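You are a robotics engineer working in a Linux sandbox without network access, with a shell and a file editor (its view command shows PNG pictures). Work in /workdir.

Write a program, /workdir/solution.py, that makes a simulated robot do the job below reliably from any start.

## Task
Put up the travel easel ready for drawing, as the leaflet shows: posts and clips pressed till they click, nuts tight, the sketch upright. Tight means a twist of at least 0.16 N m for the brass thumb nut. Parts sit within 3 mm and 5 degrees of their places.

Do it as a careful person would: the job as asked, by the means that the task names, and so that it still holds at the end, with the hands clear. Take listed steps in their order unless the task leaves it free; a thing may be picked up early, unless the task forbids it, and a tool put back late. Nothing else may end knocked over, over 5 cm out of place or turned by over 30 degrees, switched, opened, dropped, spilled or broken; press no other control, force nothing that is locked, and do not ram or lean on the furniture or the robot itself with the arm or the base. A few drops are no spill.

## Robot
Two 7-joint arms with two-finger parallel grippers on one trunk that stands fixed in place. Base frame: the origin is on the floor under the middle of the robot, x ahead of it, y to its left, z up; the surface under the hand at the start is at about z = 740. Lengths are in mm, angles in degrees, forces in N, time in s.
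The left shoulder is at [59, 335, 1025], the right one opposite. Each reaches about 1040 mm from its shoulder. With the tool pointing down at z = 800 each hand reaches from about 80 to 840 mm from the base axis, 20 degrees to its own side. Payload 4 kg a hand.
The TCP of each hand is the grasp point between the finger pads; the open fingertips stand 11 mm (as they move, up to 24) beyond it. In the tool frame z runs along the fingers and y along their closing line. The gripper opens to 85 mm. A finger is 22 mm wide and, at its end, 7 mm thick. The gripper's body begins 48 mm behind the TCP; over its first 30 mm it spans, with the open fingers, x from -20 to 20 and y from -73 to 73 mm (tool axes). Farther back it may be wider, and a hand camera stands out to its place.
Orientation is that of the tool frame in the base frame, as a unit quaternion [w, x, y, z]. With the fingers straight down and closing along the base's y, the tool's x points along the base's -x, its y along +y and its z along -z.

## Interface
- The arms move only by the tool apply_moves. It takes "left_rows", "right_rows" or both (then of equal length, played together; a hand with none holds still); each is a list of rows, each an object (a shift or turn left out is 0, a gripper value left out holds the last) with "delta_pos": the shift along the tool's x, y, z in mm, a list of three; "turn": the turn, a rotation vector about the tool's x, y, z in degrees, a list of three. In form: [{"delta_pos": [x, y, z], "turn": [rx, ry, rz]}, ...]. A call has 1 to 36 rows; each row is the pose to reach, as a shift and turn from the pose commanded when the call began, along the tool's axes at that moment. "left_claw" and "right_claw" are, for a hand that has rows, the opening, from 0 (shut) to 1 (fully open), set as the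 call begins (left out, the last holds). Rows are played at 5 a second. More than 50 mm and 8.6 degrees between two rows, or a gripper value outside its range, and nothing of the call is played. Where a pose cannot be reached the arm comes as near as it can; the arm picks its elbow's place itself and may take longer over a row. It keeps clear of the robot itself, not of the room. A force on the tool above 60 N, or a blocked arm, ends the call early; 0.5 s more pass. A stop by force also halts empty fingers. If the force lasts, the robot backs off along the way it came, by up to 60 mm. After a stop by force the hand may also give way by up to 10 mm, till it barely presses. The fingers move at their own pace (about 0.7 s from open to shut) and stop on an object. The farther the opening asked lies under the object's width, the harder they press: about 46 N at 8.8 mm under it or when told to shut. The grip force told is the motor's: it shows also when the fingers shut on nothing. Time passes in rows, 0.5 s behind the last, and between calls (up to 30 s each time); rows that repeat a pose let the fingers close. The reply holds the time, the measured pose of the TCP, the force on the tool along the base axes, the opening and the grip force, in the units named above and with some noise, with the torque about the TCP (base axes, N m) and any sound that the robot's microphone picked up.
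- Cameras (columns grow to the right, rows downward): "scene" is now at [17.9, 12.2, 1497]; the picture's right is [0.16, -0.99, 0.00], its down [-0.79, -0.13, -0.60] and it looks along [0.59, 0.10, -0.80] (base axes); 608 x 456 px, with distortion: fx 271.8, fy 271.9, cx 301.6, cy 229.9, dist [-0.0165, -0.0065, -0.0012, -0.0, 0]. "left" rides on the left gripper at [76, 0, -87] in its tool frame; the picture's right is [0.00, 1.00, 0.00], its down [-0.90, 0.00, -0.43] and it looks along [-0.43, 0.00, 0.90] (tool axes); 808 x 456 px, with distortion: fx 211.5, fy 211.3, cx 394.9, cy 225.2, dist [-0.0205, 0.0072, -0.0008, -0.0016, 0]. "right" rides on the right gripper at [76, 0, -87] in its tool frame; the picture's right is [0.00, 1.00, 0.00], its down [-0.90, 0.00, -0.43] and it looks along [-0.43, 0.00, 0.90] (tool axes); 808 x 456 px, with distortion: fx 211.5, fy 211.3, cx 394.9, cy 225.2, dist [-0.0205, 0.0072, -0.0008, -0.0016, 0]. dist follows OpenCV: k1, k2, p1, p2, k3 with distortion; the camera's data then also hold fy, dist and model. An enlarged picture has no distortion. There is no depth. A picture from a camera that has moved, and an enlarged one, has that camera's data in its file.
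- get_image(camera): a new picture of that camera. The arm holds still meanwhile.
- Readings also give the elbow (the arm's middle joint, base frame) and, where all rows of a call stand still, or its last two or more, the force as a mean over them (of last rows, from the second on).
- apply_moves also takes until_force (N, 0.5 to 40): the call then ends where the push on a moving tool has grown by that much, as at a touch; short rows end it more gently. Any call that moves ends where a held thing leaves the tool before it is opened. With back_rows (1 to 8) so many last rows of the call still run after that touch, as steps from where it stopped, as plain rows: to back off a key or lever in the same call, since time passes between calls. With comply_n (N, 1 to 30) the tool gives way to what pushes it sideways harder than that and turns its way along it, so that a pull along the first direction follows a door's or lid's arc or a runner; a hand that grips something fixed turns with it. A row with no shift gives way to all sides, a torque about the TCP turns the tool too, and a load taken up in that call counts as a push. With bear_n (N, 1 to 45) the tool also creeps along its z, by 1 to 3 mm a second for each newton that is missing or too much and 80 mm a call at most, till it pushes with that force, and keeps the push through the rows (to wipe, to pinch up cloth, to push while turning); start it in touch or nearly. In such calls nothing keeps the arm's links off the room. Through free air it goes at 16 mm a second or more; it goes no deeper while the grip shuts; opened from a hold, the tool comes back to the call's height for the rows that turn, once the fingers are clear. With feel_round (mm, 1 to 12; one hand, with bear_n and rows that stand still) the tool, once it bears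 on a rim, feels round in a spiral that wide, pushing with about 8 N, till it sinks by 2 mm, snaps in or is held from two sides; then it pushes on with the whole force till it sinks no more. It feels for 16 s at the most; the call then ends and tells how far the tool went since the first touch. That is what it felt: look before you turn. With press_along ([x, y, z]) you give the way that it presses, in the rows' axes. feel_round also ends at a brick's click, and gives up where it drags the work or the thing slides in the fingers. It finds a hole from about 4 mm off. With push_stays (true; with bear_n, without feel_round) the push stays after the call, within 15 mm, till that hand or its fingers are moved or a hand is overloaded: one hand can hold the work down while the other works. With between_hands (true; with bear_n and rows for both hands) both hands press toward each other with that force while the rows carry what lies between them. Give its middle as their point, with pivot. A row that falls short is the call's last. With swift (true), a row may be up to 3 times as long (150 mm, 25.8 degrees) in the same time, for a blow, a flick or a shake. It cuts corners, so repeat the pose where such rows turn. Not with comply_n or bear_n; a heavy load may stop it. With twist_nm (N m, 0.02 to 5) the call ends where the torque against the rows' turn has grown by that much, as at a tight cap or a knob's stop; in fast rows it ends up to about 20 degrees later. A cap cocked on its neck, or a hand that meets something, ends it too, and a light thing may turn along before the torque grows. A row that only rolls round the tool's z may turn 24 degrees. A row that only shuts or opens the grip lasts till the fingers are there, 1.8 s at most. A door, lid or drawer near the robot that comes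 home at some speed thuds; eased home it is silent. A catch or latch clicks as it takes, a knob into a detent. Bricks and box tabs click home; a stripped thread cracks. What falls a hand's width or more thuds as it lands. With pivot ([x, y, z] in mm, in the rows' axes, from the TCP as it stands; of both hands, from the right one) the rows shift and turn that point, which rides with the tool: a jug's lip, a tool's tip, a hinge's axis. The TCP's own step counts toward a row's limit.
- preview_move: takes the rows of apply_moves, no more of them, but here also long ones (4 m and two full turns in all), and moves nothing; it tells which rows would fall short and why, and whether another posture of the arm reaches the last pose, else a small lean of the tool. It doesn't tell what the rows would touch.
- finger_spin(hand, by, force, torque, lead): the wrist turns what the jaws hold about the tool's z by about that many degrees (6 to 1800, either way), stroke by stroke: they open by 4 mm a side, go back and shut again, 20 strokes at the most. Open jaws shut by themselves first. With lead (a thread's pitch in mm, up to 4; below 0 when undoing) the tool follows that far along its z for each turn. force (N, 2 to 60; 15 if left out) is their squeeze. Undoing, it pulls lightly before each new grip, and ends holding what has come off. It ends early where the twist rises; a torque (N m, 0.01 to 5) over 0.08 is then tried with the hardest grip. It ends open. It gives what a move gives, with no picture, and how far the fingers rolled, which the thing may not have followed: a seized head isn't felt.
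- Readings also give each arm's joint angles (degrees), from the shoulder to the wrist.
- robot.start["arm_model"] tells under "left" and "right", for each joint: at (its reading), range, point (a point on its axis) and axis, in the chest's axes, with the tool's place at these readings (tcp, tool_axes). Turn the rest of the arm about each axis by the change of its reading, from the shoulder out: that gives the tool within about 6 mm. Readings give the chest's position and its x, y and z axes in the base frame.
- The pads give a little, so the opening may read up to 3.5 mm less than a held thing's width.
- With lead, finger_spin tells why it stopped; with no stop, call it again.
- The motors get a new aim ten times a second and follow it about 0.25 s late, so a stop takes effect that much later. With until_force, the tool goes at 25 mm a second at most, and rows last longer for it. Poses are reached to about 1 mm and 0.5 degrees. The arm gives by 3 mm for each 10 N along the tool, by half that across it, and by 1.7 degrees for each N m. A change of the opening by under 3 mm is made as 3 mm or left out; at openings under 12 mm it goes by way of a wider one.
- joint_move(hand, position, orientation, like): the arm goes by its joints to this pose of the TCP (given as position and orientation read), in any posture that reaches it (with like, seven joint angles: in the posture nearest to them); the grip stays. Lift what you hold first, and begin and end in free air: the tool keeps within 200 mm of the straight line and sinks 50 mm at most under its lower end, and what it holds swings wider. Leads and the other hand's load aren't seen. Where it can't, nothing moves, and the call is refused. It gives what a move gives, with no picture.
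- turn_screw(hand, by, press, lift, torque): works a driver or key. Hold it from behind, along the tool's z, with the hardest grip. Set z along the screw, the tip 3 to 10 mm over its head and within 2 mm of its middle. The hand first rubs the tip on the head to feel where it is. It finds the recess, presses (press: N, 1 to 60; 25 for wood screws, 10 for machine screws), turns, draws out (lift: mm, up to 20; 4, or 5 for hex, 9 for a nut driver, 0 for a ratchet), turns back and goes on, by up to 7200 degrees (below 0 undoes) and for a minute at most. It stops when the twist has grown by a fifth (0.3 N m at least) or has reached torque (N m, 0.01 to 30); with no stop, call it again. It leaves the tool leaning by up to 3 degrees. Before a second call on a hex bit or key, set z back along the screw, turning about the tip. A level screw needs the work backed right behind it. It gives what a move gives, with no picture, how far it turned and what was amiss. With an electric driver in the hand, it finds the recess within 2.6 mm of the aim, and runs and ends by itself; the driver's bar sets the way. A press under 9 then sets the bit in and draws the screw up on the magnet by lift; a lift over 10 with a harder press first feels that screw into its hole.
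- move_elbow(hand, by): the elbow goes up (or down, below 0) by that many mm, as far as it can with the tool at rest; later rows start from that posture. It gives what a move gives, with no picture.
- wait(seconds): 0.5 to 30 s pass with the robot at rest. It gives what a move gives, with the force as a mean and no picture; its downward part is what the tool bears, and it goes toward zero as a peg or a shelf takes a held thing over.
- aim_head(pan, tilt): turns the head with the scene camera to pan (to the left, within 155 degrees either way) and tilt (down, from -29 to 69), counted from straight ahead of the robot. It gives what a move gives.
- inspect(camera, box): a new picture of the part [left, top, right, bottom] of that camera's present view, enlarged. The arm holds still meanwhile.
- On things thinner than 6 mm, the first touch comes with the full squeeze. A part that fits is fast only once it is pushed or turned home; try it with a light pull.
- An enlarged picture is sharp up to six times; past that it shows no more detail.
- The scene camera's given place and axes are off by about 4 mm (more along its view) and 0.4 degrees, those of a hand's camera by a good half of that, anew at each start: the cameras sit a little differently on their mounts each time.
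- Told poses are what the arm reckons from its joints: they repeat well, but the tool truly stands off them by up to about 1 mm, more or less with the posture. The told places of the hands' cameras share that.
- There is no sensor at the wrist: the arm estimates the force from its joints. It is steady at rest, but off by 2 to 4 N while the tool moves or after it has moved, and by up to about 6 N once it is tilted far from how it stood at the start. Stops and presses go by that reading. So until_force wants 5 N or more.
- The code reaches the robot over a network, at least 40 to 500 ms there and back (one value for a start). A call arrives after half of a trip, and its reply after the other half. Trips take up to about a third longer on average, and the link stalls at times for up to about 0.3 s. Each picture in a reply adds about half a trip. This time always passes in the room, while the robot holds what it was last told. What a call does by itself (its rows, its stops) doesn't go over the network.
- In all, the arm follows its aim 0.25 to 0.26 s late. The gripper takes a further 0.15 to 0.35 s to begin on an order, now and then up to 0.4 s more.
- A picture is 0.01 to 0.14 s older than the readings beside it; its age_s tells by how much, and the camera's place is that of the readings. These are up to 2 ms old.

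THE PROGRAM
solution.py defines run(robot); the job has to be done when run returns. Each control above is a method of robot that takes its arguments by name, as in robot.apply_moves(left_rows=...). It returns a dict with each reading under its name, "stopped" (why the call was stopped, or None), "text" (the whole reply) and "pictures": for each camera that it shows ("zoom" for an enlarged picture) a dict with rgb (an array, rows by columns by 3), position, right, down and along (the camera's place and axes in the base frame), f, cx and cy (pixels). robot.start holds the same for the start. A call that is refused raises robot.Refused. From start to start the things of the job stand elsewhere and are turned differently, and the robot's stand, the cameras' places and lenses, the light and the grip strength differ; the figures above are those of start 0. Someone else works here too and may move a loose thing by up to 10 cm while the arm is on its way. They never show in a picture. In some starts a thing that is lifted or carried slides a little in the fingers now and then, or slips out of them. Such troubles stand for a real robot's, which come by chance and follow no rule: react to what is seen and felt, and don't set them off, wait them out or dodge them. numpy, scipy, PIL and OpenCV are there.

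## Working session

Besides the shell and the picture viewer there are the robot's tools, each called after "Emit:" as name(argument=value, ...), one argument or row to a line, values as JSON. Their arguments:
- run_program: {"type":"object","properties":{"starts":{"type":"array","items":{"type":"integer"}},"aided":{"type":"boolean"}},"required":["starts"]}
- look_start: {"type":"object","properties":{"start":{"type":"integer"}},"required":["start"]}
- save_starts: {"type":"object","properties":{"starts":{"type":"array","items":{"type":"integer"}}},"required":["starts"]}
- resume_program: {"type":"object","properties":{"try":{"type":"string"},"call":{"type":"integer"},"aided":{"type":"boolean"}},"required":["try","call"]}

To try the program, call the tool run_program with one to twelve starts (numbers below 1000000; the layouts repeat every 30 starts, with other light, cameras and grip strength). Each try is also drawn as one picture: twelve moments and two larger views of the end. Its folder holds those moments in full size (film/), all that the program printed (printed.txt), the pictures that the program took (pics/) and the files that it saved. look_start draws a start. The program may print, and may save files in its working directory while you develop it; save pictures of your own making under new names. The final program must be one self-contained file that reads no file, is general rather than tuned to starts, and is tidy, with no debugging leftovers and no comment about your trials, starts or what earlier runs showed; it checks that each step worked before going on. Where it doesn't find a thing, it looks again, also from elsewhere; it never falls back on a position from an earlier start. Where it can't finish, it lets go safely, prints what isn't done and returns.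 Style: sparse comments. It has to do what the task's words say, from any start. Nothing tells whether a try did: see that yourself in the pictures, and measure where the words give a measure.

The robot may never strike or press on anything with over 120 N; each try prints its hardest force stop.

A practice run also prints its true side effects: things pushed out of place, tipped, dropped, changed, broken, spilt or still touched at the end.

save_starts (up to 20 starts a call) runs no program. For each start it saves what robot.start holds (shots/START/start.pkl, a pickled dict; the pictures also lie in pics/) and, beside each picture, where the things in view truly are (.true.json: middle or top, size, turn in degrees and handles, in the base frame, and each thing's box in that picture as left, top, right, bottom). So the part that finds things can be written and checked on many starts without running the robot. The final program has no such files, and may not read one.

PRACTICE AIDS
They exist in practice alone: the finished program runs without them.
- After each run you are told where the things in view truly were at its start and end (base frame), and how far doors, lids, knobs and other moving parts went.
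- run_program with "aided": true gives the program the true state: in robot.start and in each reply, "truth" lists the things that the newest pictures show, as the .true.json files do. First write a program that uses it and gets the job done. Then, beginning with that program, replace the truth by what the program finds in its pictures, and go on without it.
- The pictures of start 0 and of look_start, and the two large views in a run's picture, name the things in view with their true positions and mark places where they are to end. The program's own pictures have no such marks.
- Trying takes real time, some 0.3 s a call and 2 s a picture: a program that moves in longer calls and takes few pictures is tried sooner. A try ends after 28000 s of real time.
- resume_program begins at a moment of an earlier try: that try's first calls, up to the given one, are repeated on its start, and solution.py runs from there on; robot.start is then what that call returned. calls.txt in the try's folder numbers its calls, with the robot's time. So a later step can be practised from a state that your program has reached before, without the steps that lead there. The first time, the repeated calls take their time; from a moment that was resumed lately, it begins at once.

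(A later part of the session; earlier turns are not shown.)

```bash
cd /workdir/dev; cat h_job.py
```

```text
# ---------------------------------------------------------------- handling

class Worker:
    """Finds parts, takes them and sets them down."""

    def __init__(self, robot):
        self.rig = Rig(robot)
        self.hands = [Hand(self.rig, name) for name in ('left', 'right')]
        self.table = Table()
        self.easel = self.table.easel
        self.head_error, self.sightings = np.eye(4), []
        self.part, self.failed, self.tried = None, [], None

    def glide(self, hand, goal, width=None):
        """Goes to a pose over everything on the table; false if the arm would not follow."""
        around = Surroundings(self.table, hand.thing)
        floor = 180 if self.easel.pose is None else 0
        for path in itertools.islice(ways(hand, goal, around, max(width or 0, hand.width), floor), 0, 5, 2):
            if hand.reaches(path):
                hand.follow(path, width)
                return True
        return False

    def send_home(self, hand):
        home, width = (moved(hand.home, Z * 110), None) if hand.thing else (hand.home, 85)
        if hand.flipped or not self.glide(hand, home, width):
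            hand.line(hand.within_reach(moved(hand.pose, Z * max(home[2, 3] - hand.pose[2, 3], 1))), width)
            if not (hand.untangle(home) or self.glide(hand, home)):
                raise Trouble(f'the {hand.name} hand has no way back')
        if hand.drifted(25):
            hand.untangle(home)

    def travel(self, hand, goal, width=None):
        if not self.glide(hand, goal, width):
            self.send_home(hand)
            if not self.glide(hand, goal, width):
                raise Trouble(f'the {hand.name} hand has no way there')

    def park(self, but=None):
        for hand in self.hands:
            if apart(hand.pose, hand.home)[0] > 15 and (hand is not but or hand.drifted(50)):
                self.send_home(hand)

    def overview(self):
        self.park()
        self.rig.call('aim_head', pan=4, tilt=53)
        picture = stitch([self.rig.enlarge('scene', (u, v), 3) for v in (150, 295) for u in (108, 304, 500)])
        return View(picture, camera_pose(picture) @ self.head_error, self.rig.greys['scene'])

    def choices(self, tools, width, spare):
        """The tool poses that leave room round the hand, as (cost, hand, pose), the easiest first."""
        around = Surroundings(self.table, self.part)
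        options = [(cost, hand, T) for hand in self.hands for cost, T in zip(pose_cost(hand, tools, Z), tools)]
        for cost, hand, T in sorted(options, key=lambda option: option[0]):
            if np.isfinite(cost) and around.room(gripper(width), T) > spare:
                yield cost, hand, T

    def reach_for(self, tools, width, spare, hover=HOVER):
        """Takes the hand that suits best to just before one of the tool poses."""
        for _, hand, T in self.choices(np.array(tools), width, spare):
            self.park(but=hand)
            self.travel(hand, T @ shift(z=-hover), 85)
            return hand, T
        raise Trouble('neither hand reaches there')

    def hover(self, spot, distance=330):
        """Takes the hand that can best look down on a spot there."""
        tools = []
        for yaw, lean in itertools.product(yaws(12), (15, 30, 45)):
            T = yaw @ turn(Y, lean) @ DOWN
            eye = T @ MOUNT
            tools.append(moved(T, spot - eye[:3, 3] - distance * (eye[:3, 2] + 0.15 * eye[:3, 1])))
        return self.reach_for(tools, 85, 25, 0)[0]

    def correct_head(self, view, rough):
        """Finds how the head's camera sits from its sightings, and shifts what only it has seen."""
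        rays, points = map(np.array, zip(*self.sightings))
        told = view.place @ inv(self.head_error)

        def misses(error):
            seen = carry(inv(told @ pose(error[:3], error[3:])), points)
            return np.r_[np.cross(seen, rays).ravel() / 1.2, error / (4, 4, 6, 0.4, 0.4, 0.4)]

        error = least_squares(misses, np.zeros(6), loss='soft_l1').x
        self.head_error = pose(error[:3], error[3:])
        view.place = told @ self.head_error
        for thing in self.table.known():
            if thing in rough:
                ray, offset = view.place[:3, :3] @ rough[thing], view.place[:3, 3] - thing.middle
                thing.pose = moved(thing.pose, offset - ray * offset[2] / ray[2])

    def confirm(self, view, finds):
        """Looks from above at what the head has found."""
        rough = {thing: unit(carry(inv(view.place), thing.middle)) for thing in finds}
        while things := [thing for thing in self.table.known() if thing in rough and thing.kind not in FITTINGS]:
            near = np.array([thing.middle for thing in things if np.linalg.norm(thing.middle - things[0].middle) < 240])
            spot = (near.min(0) + near.max(0) + 2 * things[0].middle) / 4
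            try:
                hand = self.hover(spot)
            except Trouble:
                del rough[things[0]]
                continue
            close = hand.look(spot + square(150, 0))
            for thing in things:
                if thing.pose is not None and (thing is things[0] or self.table.shows(close, thing)):
                    ray = rough.pop(thing)
                    if not self.table.measure(thing, hand.look(thing.corners(40)) if thing.upset else close):
                        self.table.find(thing.carrier or thing, close, np.add.outer(spot[:2], (-170, 170)))
                    elif not thing.upset:
                        self.sightings.append((ray, thing.middle))
                        self.correct_head(view, rough)

    def survey(self):
        """Looks from the head for what has moved or is missing."""
        view = self.overview()
        self.table.review(view)
        for _ in range(4):
            known = self.table.known()
            self.table.find_lost(view)
            if not self.table.known(*known):
                break
            self.confirm(view, self.table.known(*known))

    def find_lost(self, kind=None):
        """Finds what is missing, if need be by searching from above."""
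        self.survey()
        spots = [carry(thing.last, thing.shape.middle)[:2] for thing in self.table.lacks() if thing.last is not None]
        for spot in spots + list(itertools.product((660, 360), (-420, -140, 140, 420))):
            if self.table.lacks():
                with contextlib.suppress(Trouble):
                    view = self.hover(np.r_[spot, TABLE]).look(np.r_[spot, TABLE] + square(150, 0))
                    self.table.find_lost(view, np.add.outer(spot, (-170, 170)))
        for thing in self.table.lacks(kind or 'base'):
            raise Trouble(f'the {thing.kind} is not to be seen')

    def take_stock(self):
        for hand in self.hands:
            if not (hand.calibrate() or hand.calibrate()):
                hand.mount = MOUNT
        self.find_lost()

    def stops(self, thing, seat, spacing):
        """Where a thing may be set down: its seat, a free socket, or the table."""
        E = self.easel.pose
        stops = [(E @ seat.release @ same, E[:3, :3] @ seat.out * (seat.depth + GAP), 0, seat.turned(same))
                 for same in SAME.get(seat.kind, [np.eye(4)])]
        if 'post' in seat.kind:
            for socket in self.free_sockets(thing):
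                for yaw in yaws(4):
                    loose = Seat(None, seat.kind, socket.place @ yaw @ shift(z=3), socket.depth - 3)
                    stops.append((E @ loose.place, Z * (loose.depth + GAP), 2.5, loose))
        rests = [rest for rest in thing.shape.rests
                 if steady(thing.kind, rest) or thing.upset and angle(rest[2, :3], thing.pose[2, :3]) < 3]
        spots = self.table.free_spots(thing.shape.radius, spacing, 50000 // spacing ** 2)
        for spot, yaw, rest in itertools.product(spots, yaws(12), rests):
            stops.append((shift(*spot) @ yaw @ rest, Z * GAP, 3.5, None))
        return stops

    def free_sockets(self, thing):
        taken = [place for _, place in self.table.members[1:]]
        taken += [inv(self.easel.pose) @ other.pose for other in self.table.known(thing, self.easel)]
        return [seat for seat in POSTS if all(apart(seat.place, place)[0] > 20 for place in taken)]

    def plan(self, things, seat):
        """The best plan for any of the things; the table is searched more closely for room if need be."""
        for spacing in (70, 35):
            plan = min((Plan(self.hands, self.table, thing, self.stops(thing, seat, spacing), self.failed)
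                        for thing in things), key=lambda plan: plan.cost)
            if plan.legs:
                break
        return plan

    def bring(self, seat, chosen=None):
        """Takes a part in a grip that suits its seat; gives the hand and the seat, turned to suit the grip."""
        for _ in range(10):
            plan = self.plan([chosen] if chosen else [thing for thing in self.table.known() if thing.kind == seat.kind], seat)
            chosen = plan.thing
            if not plan.legs:
                if chosen.upset or lies(chosen.shape, chosen.pose):
                    self.drag(chosen)
                self.table.forget(chosen)
                raise Trouble(f'the {seat.kind} could not be gripped where it lay')
            start, stop, hand, grip = plan.legs[0]
            hand = self.hands[hand]
            self.tried = hand, plan.grips.poses[grip]
            if not self.take(hand, chosen, plan.stops[start][0], plan.grips.poses[grip], plan.grips.widths[grip]):
                continue
            T, _, toll, target = plan.stops[stop]
            if toll == 0:
                return hand, target
            if target:
                self.insert(hand, target)
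            else:
                self.lay_down(hand, T)
            self.let_go(hand, lying=target is None)
        raise Trouble(f'the {seat.kind} does not keep still')

    def drag(self, thing):
        """Presses on a part with the shut fingers and draws it into the open, or over from its side."""
        around, cloud, options = Surroundings(self.table, thing), thing.cloud(), []
        top = cloud[np.argmax(cloud[:, 2] - 0.3 * np.linalg.norm((cloud - thing.middle)[:, :2], axis=1))]
        for way in (yaw[:3, 0] * length for yaw in yaws(16) for length in (30, 70)):
            gaps = [gap(thing.shape, moved(thing.pose, way * t), around.all) for t in np.linspace(0, 1, 9)]
            if min(gaps) > min(gaps[0], 3) - 1:
                astray = np.linalg.norm((top + way)[:2] - (480, 0))
                options.append((0.15 * astray + 20 * unit(way) @ thing.pose[:3, 2] - gaps[-1], way))
        tools = np.array([shift(*top + 5 * Z) @ yaw @ turn(Y, lean) @ DOWN @ shift(z=-fingertip(0))
                          for yaw in yaws(12) for lean in (0, -15, 15, -30, 30)])
        options.sort(key=lambda option: option[0])
        for (_, way), (_, hand, T) in itertools.product(options, self.choices(tools, 0, 1)):
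            path = np.array([moved(T, way * t - 5 * Z) for t in (0, 0.5, 1)])
            if np.isfinite(pose_cost(hand, path, Z)).all() and min(around.room(gripper(0), at) for at in path) > 2:
                self.park(but=hand)
                self.travel(hand, T @ shift(z=-HOVER), 0)
                hand.line(T @ shift(z=-8))
                hand.feel(moved(T, -8 * Z), 6)
                hand.press(-Z, 7)
                hand.move(blend(hand.pose, moved(hand.pose, way), 4), until_force=16)
                thing.pose = moved(thing.pose, way)
                return hand.withdraw()

    def take(self, hand, thing, planned, grip, width):
        """Looks at a thing once more and lifts it; false if it lies otherwise than was planned for."""
        self.park(but=hand)
        around, above = Surroundings(self.table, thing), planned @ grip @ shift(z=-HOVER)
        self.travel(hand, above, around.opening(above, width))
        if not self.table.measure(thing, hand.look(thing.corners(16))):
            raise Trouble(f'the {thing.kind} is not where it was')
        found = likest(thing.kind, thing.pose, planned)
        T = found @ grip
        if max(apart(found, planned)) > 12 or np.isinf(around.grip_cost(T, width) + hand.strain(T)):
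            return False
        hand.line(T @ shift(z=-32), width + SPARE, step=12)
        deeper = 1.5 * (1 + thing.upset) if thing.kind == 'pencil' else 0
        if hand.feel(T @ shift(z=deeper), 9) < 2.5 + deeper:
            hand.jaws(width - 4 if thing.kind in GENTLE else 0)
        if abs(hand.width - width + 1) > 3.5:
            hand.jaws(max(hand.width, width) + SPARE)
            hand.withdraw()
            self.table.forget(thing)
            raise Trouble(f'the {thing.kind} did not come between the fingers')
        hand.thing, hand.held = thing, inv(hand.pose) @ found
        hand.held[1, 3] -= carry(hand.held, grip[:3, 3])[1]
        thing.last, thing.pose, thing.carrier = found, None, None
        hand.line(hand.within_reach(moved(hand.pose, Z * 35)), step=9)
        return True

    def measure_load(self, hand, view):
        """Finds how the part sits in the hand; false if the view does not show it."""
        thing, tool = hand.thing, hand.pose
        fit = wide_fit(thing.shape, tool @ hand.held, view, self.table.others(),
                       (1.2, 0.4, 1.2, 0.4, 0.8, 0.4), (9, 0, 9, 0, 15, 0), tool)
        if fit.support > 0.5:
            hand.held = inv(tool) @ fit.pose
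        return fit.support > PLAIN.get(thing.kind, 0.5)

    def measure_easel(self, view, near, loads=()):
        easel = self.easel
        fit = wide_fit(easel.shape, laid(SHAPES['base'], easel.pose), view, self.table.others(easel) + list(loads),
                       (3, 3, 0.6, 0.2, 0.2, 0.5), (12, 12, 0, 0, 0, 2), shift(*near))
        if fit.support < 0.5:
            self.table.forget(easel)
            raise Trouble('the easel is not where it was')
        easel.pose = fit.pose

    def aim(self, hand, seat):
        """Measures the part in the hand and the easel beside it; gives the tool's pose that seats the part."""
        thing, home = hand.thing, self.easel.pose @ seat.release
        corners = np.vstack([carry(T, thing.shape.corners) for T in (home, hand.pose @ hand.held)])
        view = hand.look((corners[:, None] + box((-25, 25), (-25, 25), (0,))).reshape(-1, 3))
        if not self.measure_load(hand, view) and not self.failed:
            raise Trouble(f'the {thing.kind} is not in the hand as it was taken')
        self.measure_easel(view, home[:3, 3], [(thing.shape, hand.pose @ hand.held)])
        return self.easel.pose @ seat.release @ inv(hand.held)

    def offer(self, hand, seat):
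        """Holds the part just off its seat; gives the tool's pose that seats it, and the way out."""
        tool, out = self.easel.pose @ seat.release @ inv(hand.held), self.easel.pose[:3, :3] @ seat.out
        for _ in range(3):
            above = moved(tool, out * (seat.depth + GAP))
            if max(apart(hand.pose, above)) > 25:
                self.travel(hand, above)
            else:
                hand.line(above)
            tool = self.aim(hand, seat)
            if max(apart(moved(tool, out * (seat.depth + GAP)), hand.pose)) < 4:
                break
        return tool, out

    def insert(self, hand, seat):
        """Guides the part into its seat. It never feels round on the studs, which would tip the arms."""
        past = 2 if seat.name else 0
        for nudge in (0 * X, Y, -Y, X, -X):
            tool, out = self.offer(hand, seat)
            tool = moved(tool, (self.easel.pose @ seat.place)[:3, :3] @ nudge * 1.2)
            hand.line(moved(tool, out * (seat.depth + 4)))
            left = hand.feel(moved(tool, -out * past), 8, slow=10) - past
            if left > SEATED and seat.kind not in SLIDING:
                left -= hand.press(-out, 9, feel_round=4)
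                hand.press(-out, 1.5)
            if left < SLIDING.get(seat.kind, SEATED):
                return
            hand.line(moved(hand.pose, out * (seat.depth + 5 - left)), step=6)
        raise Trouble(f'the {seat.kind} does not go in')

    def lay_down(self, hand, T, height=GAP):
        thing = hand.thing
        self.travel(hand, moved(T, Z * height) @ inv(hand.held))
        self.measure_load(hand, hand.look(carry(hand.pose @ hand.held, thing.shape.corners * 1.6)))
        hand.line(moved(T, Z * (height - 6)) @ inv(hand.held))
        hand.feel(moved(T, -Z * 1.5) @ inv(hand.held), 6)

    def let_go(self, hand, lying=False):
        thing, T = hand.thing, hand.pose @ hand.held
        hand.jaws(hand.width + SPARE)
        thing.pose, hand.thing = laid(thing.shape, T) if lying else T, None
        thing.upset &= lying
        hand.withdraw()

    def empty_hands(self):
        """Puts back what a hand still holds."""
        for hand in self.hands:
            if hand.thing and hand.width < 3:
                hand.thing = None
            if hand.thing:
                self.lay_down(hand, hand.thing.last, 35)
                self.let_go(hand, lies(hand.thing.shape, hand.thing.last))
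                self.part = None
```

```bash
cd /workdir/dev; cat c_vision.py d_search.py
```

```text
# ---------------------------------------------------------------- seeing

def ramp(x, low, high):
    return np.clip((x - low) / (high - low), 0, 1)


class View:
    """An enlarged picture, with its camera's pose and the colour of the table top in it."""

    def __init__(self, picture, place, grey):
        self.place, self.f, self.grey = place, picture['f'], np.float32(grey)
        self.centre = np.array([picture['cx'], picture['cy']])
        self.size = np.array(picture['rgb'].shape[1::-1])
        self.image = cv2.GaussianBlur(picture['rgb'].astype(np.float32), (0, 0), 0.8) / self.grey
        self.blockers = []

    def project(self, points):
        c = (points - self.place[:3, 3]) @ self.place[:3, :3]
        depth = np.maximum(c[..., 2], 1)
        return self.centre + self.f * c[..., :2] / depth[..., None], depth

    def inside(self, uv, rim=3):
        return ((uv > rim) & (uv < self.size - 1 - rim)).all(-1)

    def rays(self, uv):
        return np.c_[(uv - self.centre) / self.f, np.ones(len(uv))] @ self.place[:3, :3].T

    @staticmethod
    def read(image, uv):
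        flat = np.float32(uv).reshape(-1, 2)
        grid = np.resize(flat, (len(flat) // 1000 + 1, 1000, 2))
        values = cv2.remap(image, grid, None, cv2.INTER_LINEAR, borderMode=cv2.BORDER_REPLICATE)
        return values.reshape(-1, *image.shape[2:])[:len(flat)].reshape(*uv.shape[:-1], *image.shape[2:])

    def tints(self):
        """For each tint, how much every pixel looks like it."""
        red, yellow = (np.log((self.image[..., k] + 0.04) / (self.image[..., k + 1] + 0.04)) for k in (0, 1))
        light = self.image.mean(2)
        warm = ramp(red + yellow + 0.3 * np.minimum(light, 1), 0.43, 0.56) * ramp(light, 0.1, 0.2)
        ruddy = red - 0.68 * yellow
        plain = ramp(np.abs(red) + np.abs(yellow), 0.3, 0.18)
        bare = plain * ramp(light, 0.6, 0.75) * ramp(light, 1.6, 1.4)
        ground = (cv2.blur(bare * light, (201, 201)) + 0.02) / (cv2.blur(bare, (201, 201)) + 0.02)
        black = ramp(self.image.max(2) / ground, 0.62, 0.46)
        golden = ramp(yellow - 1.3 * np.abs(red), 0.2, 0.4) * ramp(yellow + 0.2 * ramp(light, 1.1, 1.4), 0.45, 0.65)
        glare = ramp(self.image[..., 1] * self.grey[1] + 30 * ramp(yellow, 0, 0.1), 238, 252) * ramp(red, 0.13, 0.08)
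        return {
            'wood': warm * np.maximum(ramp(ruddy, -0.05, 0.02), ramp(self.image[..., 0] * self.grey[0], 240, 252)),
            'pale': warm * ramp(ruddy, 0.08, 0.01) * ramp(yellow, 0.95, 0.7),
            'brass': np.maximum(golden, 0.7 * glare),
            'blue': ramp(-red - yellow, 0.25, 0.45) * ramp(-yellow, 0.05, 0.15),
            'green': ramp(-red, 0.15, 0.3) * ramp(yellow, -0.05, 0.05),
            'black': black,
            'sepia': ramp(light / ground, 0.7, 0.5) * ramp(red, 0.12, 0.3),
            'white': plain * ramp(light, 0.6, 1.5),
            'clutter': 1 - plain * (1 - black) * ramp(light, 1.5, 1.3),
        }

    def grain(self):
        """The edges in the picture, as vectors of up to unit length at twice their angle."""
        light = self.image.mean(2)
        sums = np.zeros((3, *light.shape), np.float32)
        for k in range(3):
            u, v = (cv2.Sobel(1.6 * self.image[..., k] - 0.6 * light, -1, *order) / (8 * light + 2.8)
                    for order in ((1, 0), (0, 1)))
            for total, term in zip(sums, (u * u - v * v, 2 * u * v, u * u + v * v)):
                total += term
        return np.dstack(sums[:2] / (sums[2] + 1e-3))

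    def seen(self, points, things):
        """Which points lie in the picture and behind none of the things (shape, pose, swell)."""
        free = self.inside(self.project(points)[0])
        eye = self.place[:3, 3]
        rays = unit(points - eye)
        for shape, T, swell in [*things, *self.blockers]:
            to = carry(T, shape.middle) - eye
            near = free & (to @ to - (rays @ to) ** 2 < (shape.radius + 5) ** 2)
            if near.any():
                back = inv(T)
                free[near] = ~shape.hides(carry(back, eye), carry(back, points[near]), swell)
        return free


def camera_pose(picture):
    return frame(picture['position'], picture['down'], picture['along'])


def table_grey(picture):
    """The commonest colour on the table top."""
    view = View(picture, camera_pose(picture), (1, 1, 1))
    uv = view.project(box(range(320, 800, 16), range(-450, 500, 16), (TABLE,)))[0]
    colours = view.read(view.image, uv[view.inside(uv)]) + 1
    logs = np.log(colours)
    traits = np.c_[np.diff(logs) / 0.05, logs[:, 1] / 0.2]
    likeness = np.exp(-((traits[:, None] - traits) ** 2).sum(2))
    alike = colours[likeness[likeness.sum(1).argmax()] > 0.1]
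    return alike.mean(0) * np.percentile(alike[:, 1], 70) / alike[:, 1].mean()


def stitch(pictures):
    """One picture from enlarged ones that a camera took from the same place."""
    f = pictures[0]['f']
    spans = np.array([[(np.array(corner) - (p['cx'], p['cy'])) * f / p['f']
                       for corner in ((0, 0), p['rgb'].shape[1::-1])] for p in pictures])
    low, high = spans.min((0, 1)), spans.max((0, 1))
    rgb = np.zeros((*(high - low).astype(int)[::-1], 3), np.uint8)
    for p, span in zip(pictures, spans):
        cv2.warpAffine(p['rgb'], np.c_[np.eye(2) * f / p['f'], span[0] - low], rgb.shape[1::-1], rgb,
                       borderMode=cv2.BORDER_TRANSPARENT)
    return dict(pictures[0], rgb=rgb, cx=-low[0], cy=-low[1])


def visible_edges(view, shape, T, others):
    """Rows of shape.edges that the view shows, which are outline, their inward side and their spacing."""
    rows = shape.edges
    to_eye = unit(carry(inv(T), view.place[:3, 3]) - rows[:, :3])
    first, second = (to_eye * rows[:, 6:9]).sum(1), (to_eye * rows[:, 9:12]).sum(1)
    rim = rows[:, 12] < 0
    outline = ~rim & (first * second < 0)
    crease = ~rim & (np.minimum(first, second) > 0.12) & ((rows[:, 6:9] * rows[:, 9:12]).sum(1) < 0.5)
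    keep = np.flatnonzero(outline | crease | rim & (first > 0.15))
    keep = keep[view.inside(view.project(carry(T, rows[keep, :3]))[0])]
    thinning = max((len(keep) + 1) / 700, 1)
    length = np.cumsum(np.linalg.norm(np.cross(to_eye[keep], rows[keep, 3:6]), axis=1)) / thinning
    keep = keep[np.diff(np.floor(length), prepend=-1) > 0]
    keep = keep[view.seen(carry(T, rows[keep, :3]), [(shape, T, -0.15), *others])]
    inward = np.where((first < second)[:, None], -rows[:, 6:9], -rows[:, 9:12])
    return rows[keep], outline[keep], inward[keep], shape.step * thinning


def find_edges(view, shape, T, others, reach):
    """Looks across each visible edge for its trace in the picture, up to reach mm away.

    Gives the points, the planes through the camera in which they are seen, their weights,
    the size of a pixel there, whether they are outline, and their spacing.
    """
    rows, outline, inward, spacing = visible_edges(view, shape, T, others)
    if len(rows) < 4:
        return np.zeros((0, 3)), np.zeros((0, 4)), *np.zeros((3, 0)), 0
    points = carry(T, rows[:, :3])
    uv, depth = view.project(points)
    along = unit(view.project(points + rows[:, 3:6] @ T[:3, :3].T)[0] - uv)
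    across = along[:, ::-1] * [1, -1]
    across[((view.project(points + inward @ T[:3, :3].T)[0] - uv) * across).sum(1) > 0] *= -1
    span = np.clip(reach * view.f / depth, 3.0, 45)
    k = np.arange(-int(span.max()) - 3, int(span.max()) + 4)
    line = uv[:, None] + k[:, None] * across[:, None]
    colour = sum(view.read(view.image, line + side * along[:, None]) for side in (-1.5, 0, 1.5)) / 3
    change = np.gradient(colour, axis=1)
    light = change.mean(2, keepdims=True)
    contrast = np.sqrt(light[..., 0] ** 2 + 2.5 * ((change - light) ** 2).sum(2))
    strength = contrast / (colour.mean(2) + 0.35)
    own = np.zeros_like(contrast)
    for solid in np.unique(rows[outline, 12]).astype(int):
        if shape.tints[solid]:
            mine = outline & (rows[:, 12] == solid)
            own[mine] = view.read(view.tints[shape.tints[solid]], line[mine])
    leaving = np.clip(np.roll(own, 3, 1) - np.roll(own, -3, 1), 0, 1)
    peak = (contrast >= np.roll(contrast, 1, 1)) & (contrast > np.roll(contrast, -1, 1))
    peak &= (strength > 0.012) & (np.abs(k) <= span[:, None])
    merit = peak * np.sqrt(np.minimum(strength, 0.08)) * (1 + 2.5 * leaving) * np.exp(-(k / span[:, None]) ** 2)
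    n, best = np.arange(len(rows)), merit.argmax(1).clip(1, len(k) - 2)
    before, at, after = (contrast[n, best + d] for d in (-1, 0, 1))
    offset = k[best] + np.clip(0.5 * (before - after) / np.minimum(before - 2 * at + after, -1e-9), -0.5, 0.5)
    trace = uv + offset[:, None] * across
    normal = unit(np.cross(view.rays(trace), view.rays(trace + across[:, ::-1] * [1, -1])))
    weight = (merit.max(1) > 0) * np.where(outline | (rows[:, 12] < 0), 1.0, 0.35)
    return rows[:, :3], np.c_[normal, -normal @ view.place[:3, 3]], weight, depth / view.f, outline, spacing


def sweep(view, shape, T, others, spans, axes, count=3):
    """The poses round T at which the view's edges run most like the shape's; spans as a fit's give."""
    rows = visible_edges(view, shape, T, others)[0]
    if len(rows) < 8:
        return []
    rows = rows[::len(rows) // 160 + 1]
    points = carry(T, rows[:, :3])
    uv, depth = view.project(points)
    u, v = unit(view.project(points + rows[:, 3:6] @ T[:3, :3].T)[0] - uv).T
    points = carry(inv(axes), points)
    steps = np.repeat([1.5, np.degrees(1.5 / np.linalg.norm(points - points.mean(0), axis=1).max())], 3)
    counts = np.minimum(np.round(np.divide(spans, steps)), [14, 14, 14, 6, 6, 6]).astype(int)
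    cells = np.array(list(itertools.product(*(range(-n, n + 1) for n in counts))))
    changes = cells * np.divide(spans, np.maximum(counts, 1))
    grain = cv2.GaussianBlur(view.grain, (0, 0), max(0.8 * view.f / np.median(depth), 0.8))
    runs = np.c_[v * v - u * u, -2 * u * v]
    rarity = (np.maximum(runs @ runs.T, 0) ** 2).sum(1) ** -0.5
    scores, poses = np.zeros(len(cells)), []
    for batch in np.array_split(np.arange(len(cells)), len(cells) // 500 + 1):
        turns = Rotation.from_rotvec(changes[batch, 3:], degrees=True).as_matrix()
        uv = view.project(carry(axes, points @ turns.transpose(0, 2, 1) + changes[batch, None, :3]))[0]
        scores[batch] = np.sqrt(np.maximum((view.read(grain, uv) * runs).sum(2), 0) + 0.02) @ rarity
    for _ in range(count):
        best = scores.argmax()
        poses.append(axes @ pose(changes[best, :3], changes[best, 3:]) @ inv(axes) @ T)
        scores[np.abs(cells - cells[best])[:, :3].max(1) < 3] = 0
    return poses


class Fit:
    """A pose fitted to edges.

    Support is the share of them that was found where it should be. Evidence is their length,
    less half of those that were missed: it tells between quite different poses of one part.
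    """

    def __init__(self, shape, T, view, others=(), give=(5, 5, 5, 5, 5, 5), axes=None, reach=3.0):
        """give: how far the pose may shift along and turn about the axes (a pose; else the room's).

        A seventh unknown lets the outline swell or shrink a little, as blur makes it do.
        """
        axes = shift(*carry(T, shape.middle)) if axes is None else axes
        others = [(s, at, 0.6) for s, at in others]
        start, change = T, np.zeros(7)
        self.support = self.evidence = 0.0
        for search in (reach, reach * 0.7, max(reach * 0.4, 1.5), 1.2, 0.9):
            points, planes, weight, pixel, outline, spacing = find_edges(view, shape, T, others, search)
            if np.count_nonzero(weight) < 8:
                break
            normals = planes[:, :3] @ axes[:3, :3]
            for _ in range(5):
                placed = carry(T, points)
                miss = (placed * planes[:, :3]).sum(1) + planes[:, 3] + change[6] * outline
                scale = np.hypot(search * 0.3, pixel * 0.7)
                trust = weight / (1 + (miss / scale) ** 2) ** 2 / (0.25 ** 2 + pixel ** 2) * min(40 / weight.sum(), 1)
                J = np.c_[normals, np.radians(np.cross(carry(inv(axes), placed), normals)), outline]
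                prior = np.diag(1 / np.square([*give, 0.12]))
                change -= np.linalg.solve(J.T * trust @ J + prior, J.T @ (trust * miss) + prior @ change)
                T = axes @ pose(change[:3], change[3:6]) @ inv(axes) @ start
            close = (weight > 0) & (np.abs(miss) < np.hypot(0.4, 1.2 * pixel))
            counts = np.where(weight == 0.35, 0.35, 1)
            facing = counts[:, None] * (planes[:, :3] @ T[:3, :3]) ** 4
            weakest = ((close @ facing + 1) / (facing.sum(0) + 1)).min()
            self.support = 0.6 * (close @ counts) / counts.sum() + 0.4 * weakest
            self.evidence = spacing * (1.5 * close - 0.5).sum()
        self.pose, self.change = T, change[:6]
        self.tint = tint_match(shape, T, view, others)
        self.score = self.support * self.tint
        self.merit = max(self.evidence, 1) * self.support ** 0.5 * self.tint
        self.good = self.tint > 0.12 and self.support > (0.55 if self.tint > 0.3 else 0.85)


def tint_match(shape, T, view, others):
    """The share of the shape's visible surface that has its tint."""
    rows = shape.skin(max(2.0, round(shape.radius / 25)))
    points = carry(T, rows[:, :3])
    facing = np.flatnonzero((unit(view.place[:3, 3] - points) * (rows[:, 3:6] @ T[:3, :3].T)).sum(1) > 0.3)
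    facing = facing[::len(facing) // 400 + 1]
    facing = facing[view.seen(points[facing], [(shape, T, -0.15), *others])]
    hits = [view.read(view.tints[shape.tints[solid]], view.project(points[facing[rows[facing, 6] == solid]])[0])
            for solid in np.unique(rows[facing, 6]).astype(int) if shape.tints[solid]]
    return float(np.concatenate(hits).mean()) if hits else 0.0


def paint(canvas, outlines, value=1):
    for points in outlines:
        hull = cv2.convexHull(np.float32(np.clip(points, -1e4, 1e4)))
        cv2.fillConvexPoly(canvas, np.int32(hull * 8), value, shift=3)


def unexplained(view, things, piled, names):
    """The named tints of a view, less what the known things cover; where things may be piled, less only their own."""
    covers = collections.defaultdict(lambda: np.zeros(view.image.shape[:2], np.uint8))
    for k, (shape, T, *_) in enumerate([*things, *view.blockers]):
        for solid, tint in zip(shape.solids, shape.tints):
            uv, depth = view.project(carry(T, solid))
            if depth.min() > 5:
                paint(covers[tint if piled and k < len(things) else None], [uv])
                paint(covers['clutter'], [uv])
    return {name: view.tints[name] * (1 - cv2.dilate(covers[name] | covers[None], np.ones((3, 3)))) for name in names}


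class Search:
    """Slides and turns the outline of a shape, lying as in rest, over the tints of a view."""

    def __init__(self, view, tints, shape, rest):
        self.view, self.tints, self.shape, self.rest = view, tints, shape, rest
        self.names = sorted(set(shape.tints) - {None})
        self.foreign = 'white' if self.names == ['white'] else 'clutter'
        corners = carry(rest, shape.corners)
        self.height, self.width = np.ptp(corners[:, 2]), np.hypot(*corners[:, :2].T).max()
        self.level = TABLE + corners[:, 2].min() + self.height / 2

    def stencil(self, T, origin, pixel, half):
        """Weights on the level through origin: for each tint inside the outline, for clutter round it."""
        eye = self.view.place[:3, 3]
        rays = [carry(T, solid) - eye for solid in self.shape.solids]
        labels = np.zeros((2 * half + 1, 2 * half + 1), np.uint8)
        for k in np.argsort([-np.linalg.norm(r.sum(0)) / len(r) for r in rays]):
            shadow = eye + rays[k] * (origin[2] - eye[2]) / rays[k][:, 2:] - origin
            tint = self.shape.tints[k]
            paint(labels, [shadow[:, :2] / pixel + half], self.names.index(tint) + 1 if tint else 9)
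        layers = [np.float32(labels == k + 1) for k in range(len(self.names))]
        area = max(sum(layer.sum() for layer in layers), 1)
        ring = np.float32(cv2.dilate(labels, np.ones((5, 5))) > 0) - (labels > 0)
        return [layer / area for layer in layers] + [ring * -0.7 / max(ring.sum(), 1)]

    def scan(self, x, y, cell, pixel, yaws):
        """The peaks (score, x, y, yaw) within cell pixels of a spot."""
        origin, eye = np.array([x, y, self.level]), self.view.place[:3, 3]
        slant = min(np.hypot(*(origin - eye)[:2]) / max(eye[2] - self.level, 1), 2)
        half = int((self.width * 1.15 + self.height * slant / 1.6) / pixel) + 3
        steps = np.arange(-cell - half, cell + half + 1) * pixel
        uv = np.float32(self.view.project(origin + np.dstack(np.meshgrid(steps, steps, 0)))[0])
        maps = [cv2.remap(self.tints[name], uv, None, cv2.INTER_LINEAR) for name in self.names + [self.foreign]]
        best, best_yaw = np.zeros((2, 2 * cell + 1, 2 * cell + 1))
        for yaw in yaws:
            weights = self.stencil(pose((x, y, TABLE), Z * yaw) @ self.rest, origin, pixel, half)
            if any(w.sum() > 0.15 and m.sum() < 0.25 * np.count_nonzero(w) for m, w in zip(maps, weights)):
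                break
            score = sum(cv2.matchTemplate(m, w, cv2.TM_CCORR) for m, w in zip(maps, weights))
            best_yaw[score > best] = yaw
            best = np.maximum(best, score)
        return [(best[r, c], x + (c - cell) * pixel, y + (r - cell) * pixel, best_yaw[r, c])
                for r, c in np.argwhere((best > 0.1) & (best == cv2.dilate(best, np.ones((7, 7)))))]

    def best(self, area, headings=(0, 360), count=8):
        """The likeliest poses, with their scores, in an area given by its x and y limits."""
        pixel = np.clip(self.shape.radius / 20, 2.2, 10)
        cell = int(np.clip(9000 / self.height, 16 * pixel + 70, 300) / pixel / 2)
        yaw_step = 120 * pixel / self.width
        yaws = np.arange(*headings, yaw_step)
        spots = itertools.product(*(np.arange(low, high, 2 * cell * pixel) + cell * pixel for low, high in area))
        peaks = sorted((peak for x, y in spots for peak in self.scan(x, y, cell, pixel, yaws)
                        if np.hypot(*peak[1:3]) < REACH), reverse=True)
        found = []
        for _, x, y, yaw in peaks[:count + 2]:
            finer = self.scan(x, y, 9, pixel / 2.5, yaw + np.linspace(-1, 1, 9) * yaw_step)
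            found += sorted(finer)[-1:]
        return [(score, pose((x, y, TABLE), Z * yaw) @ self.rest) for score, x, y, yaw in sorted(found)[::-1][:count]]
```

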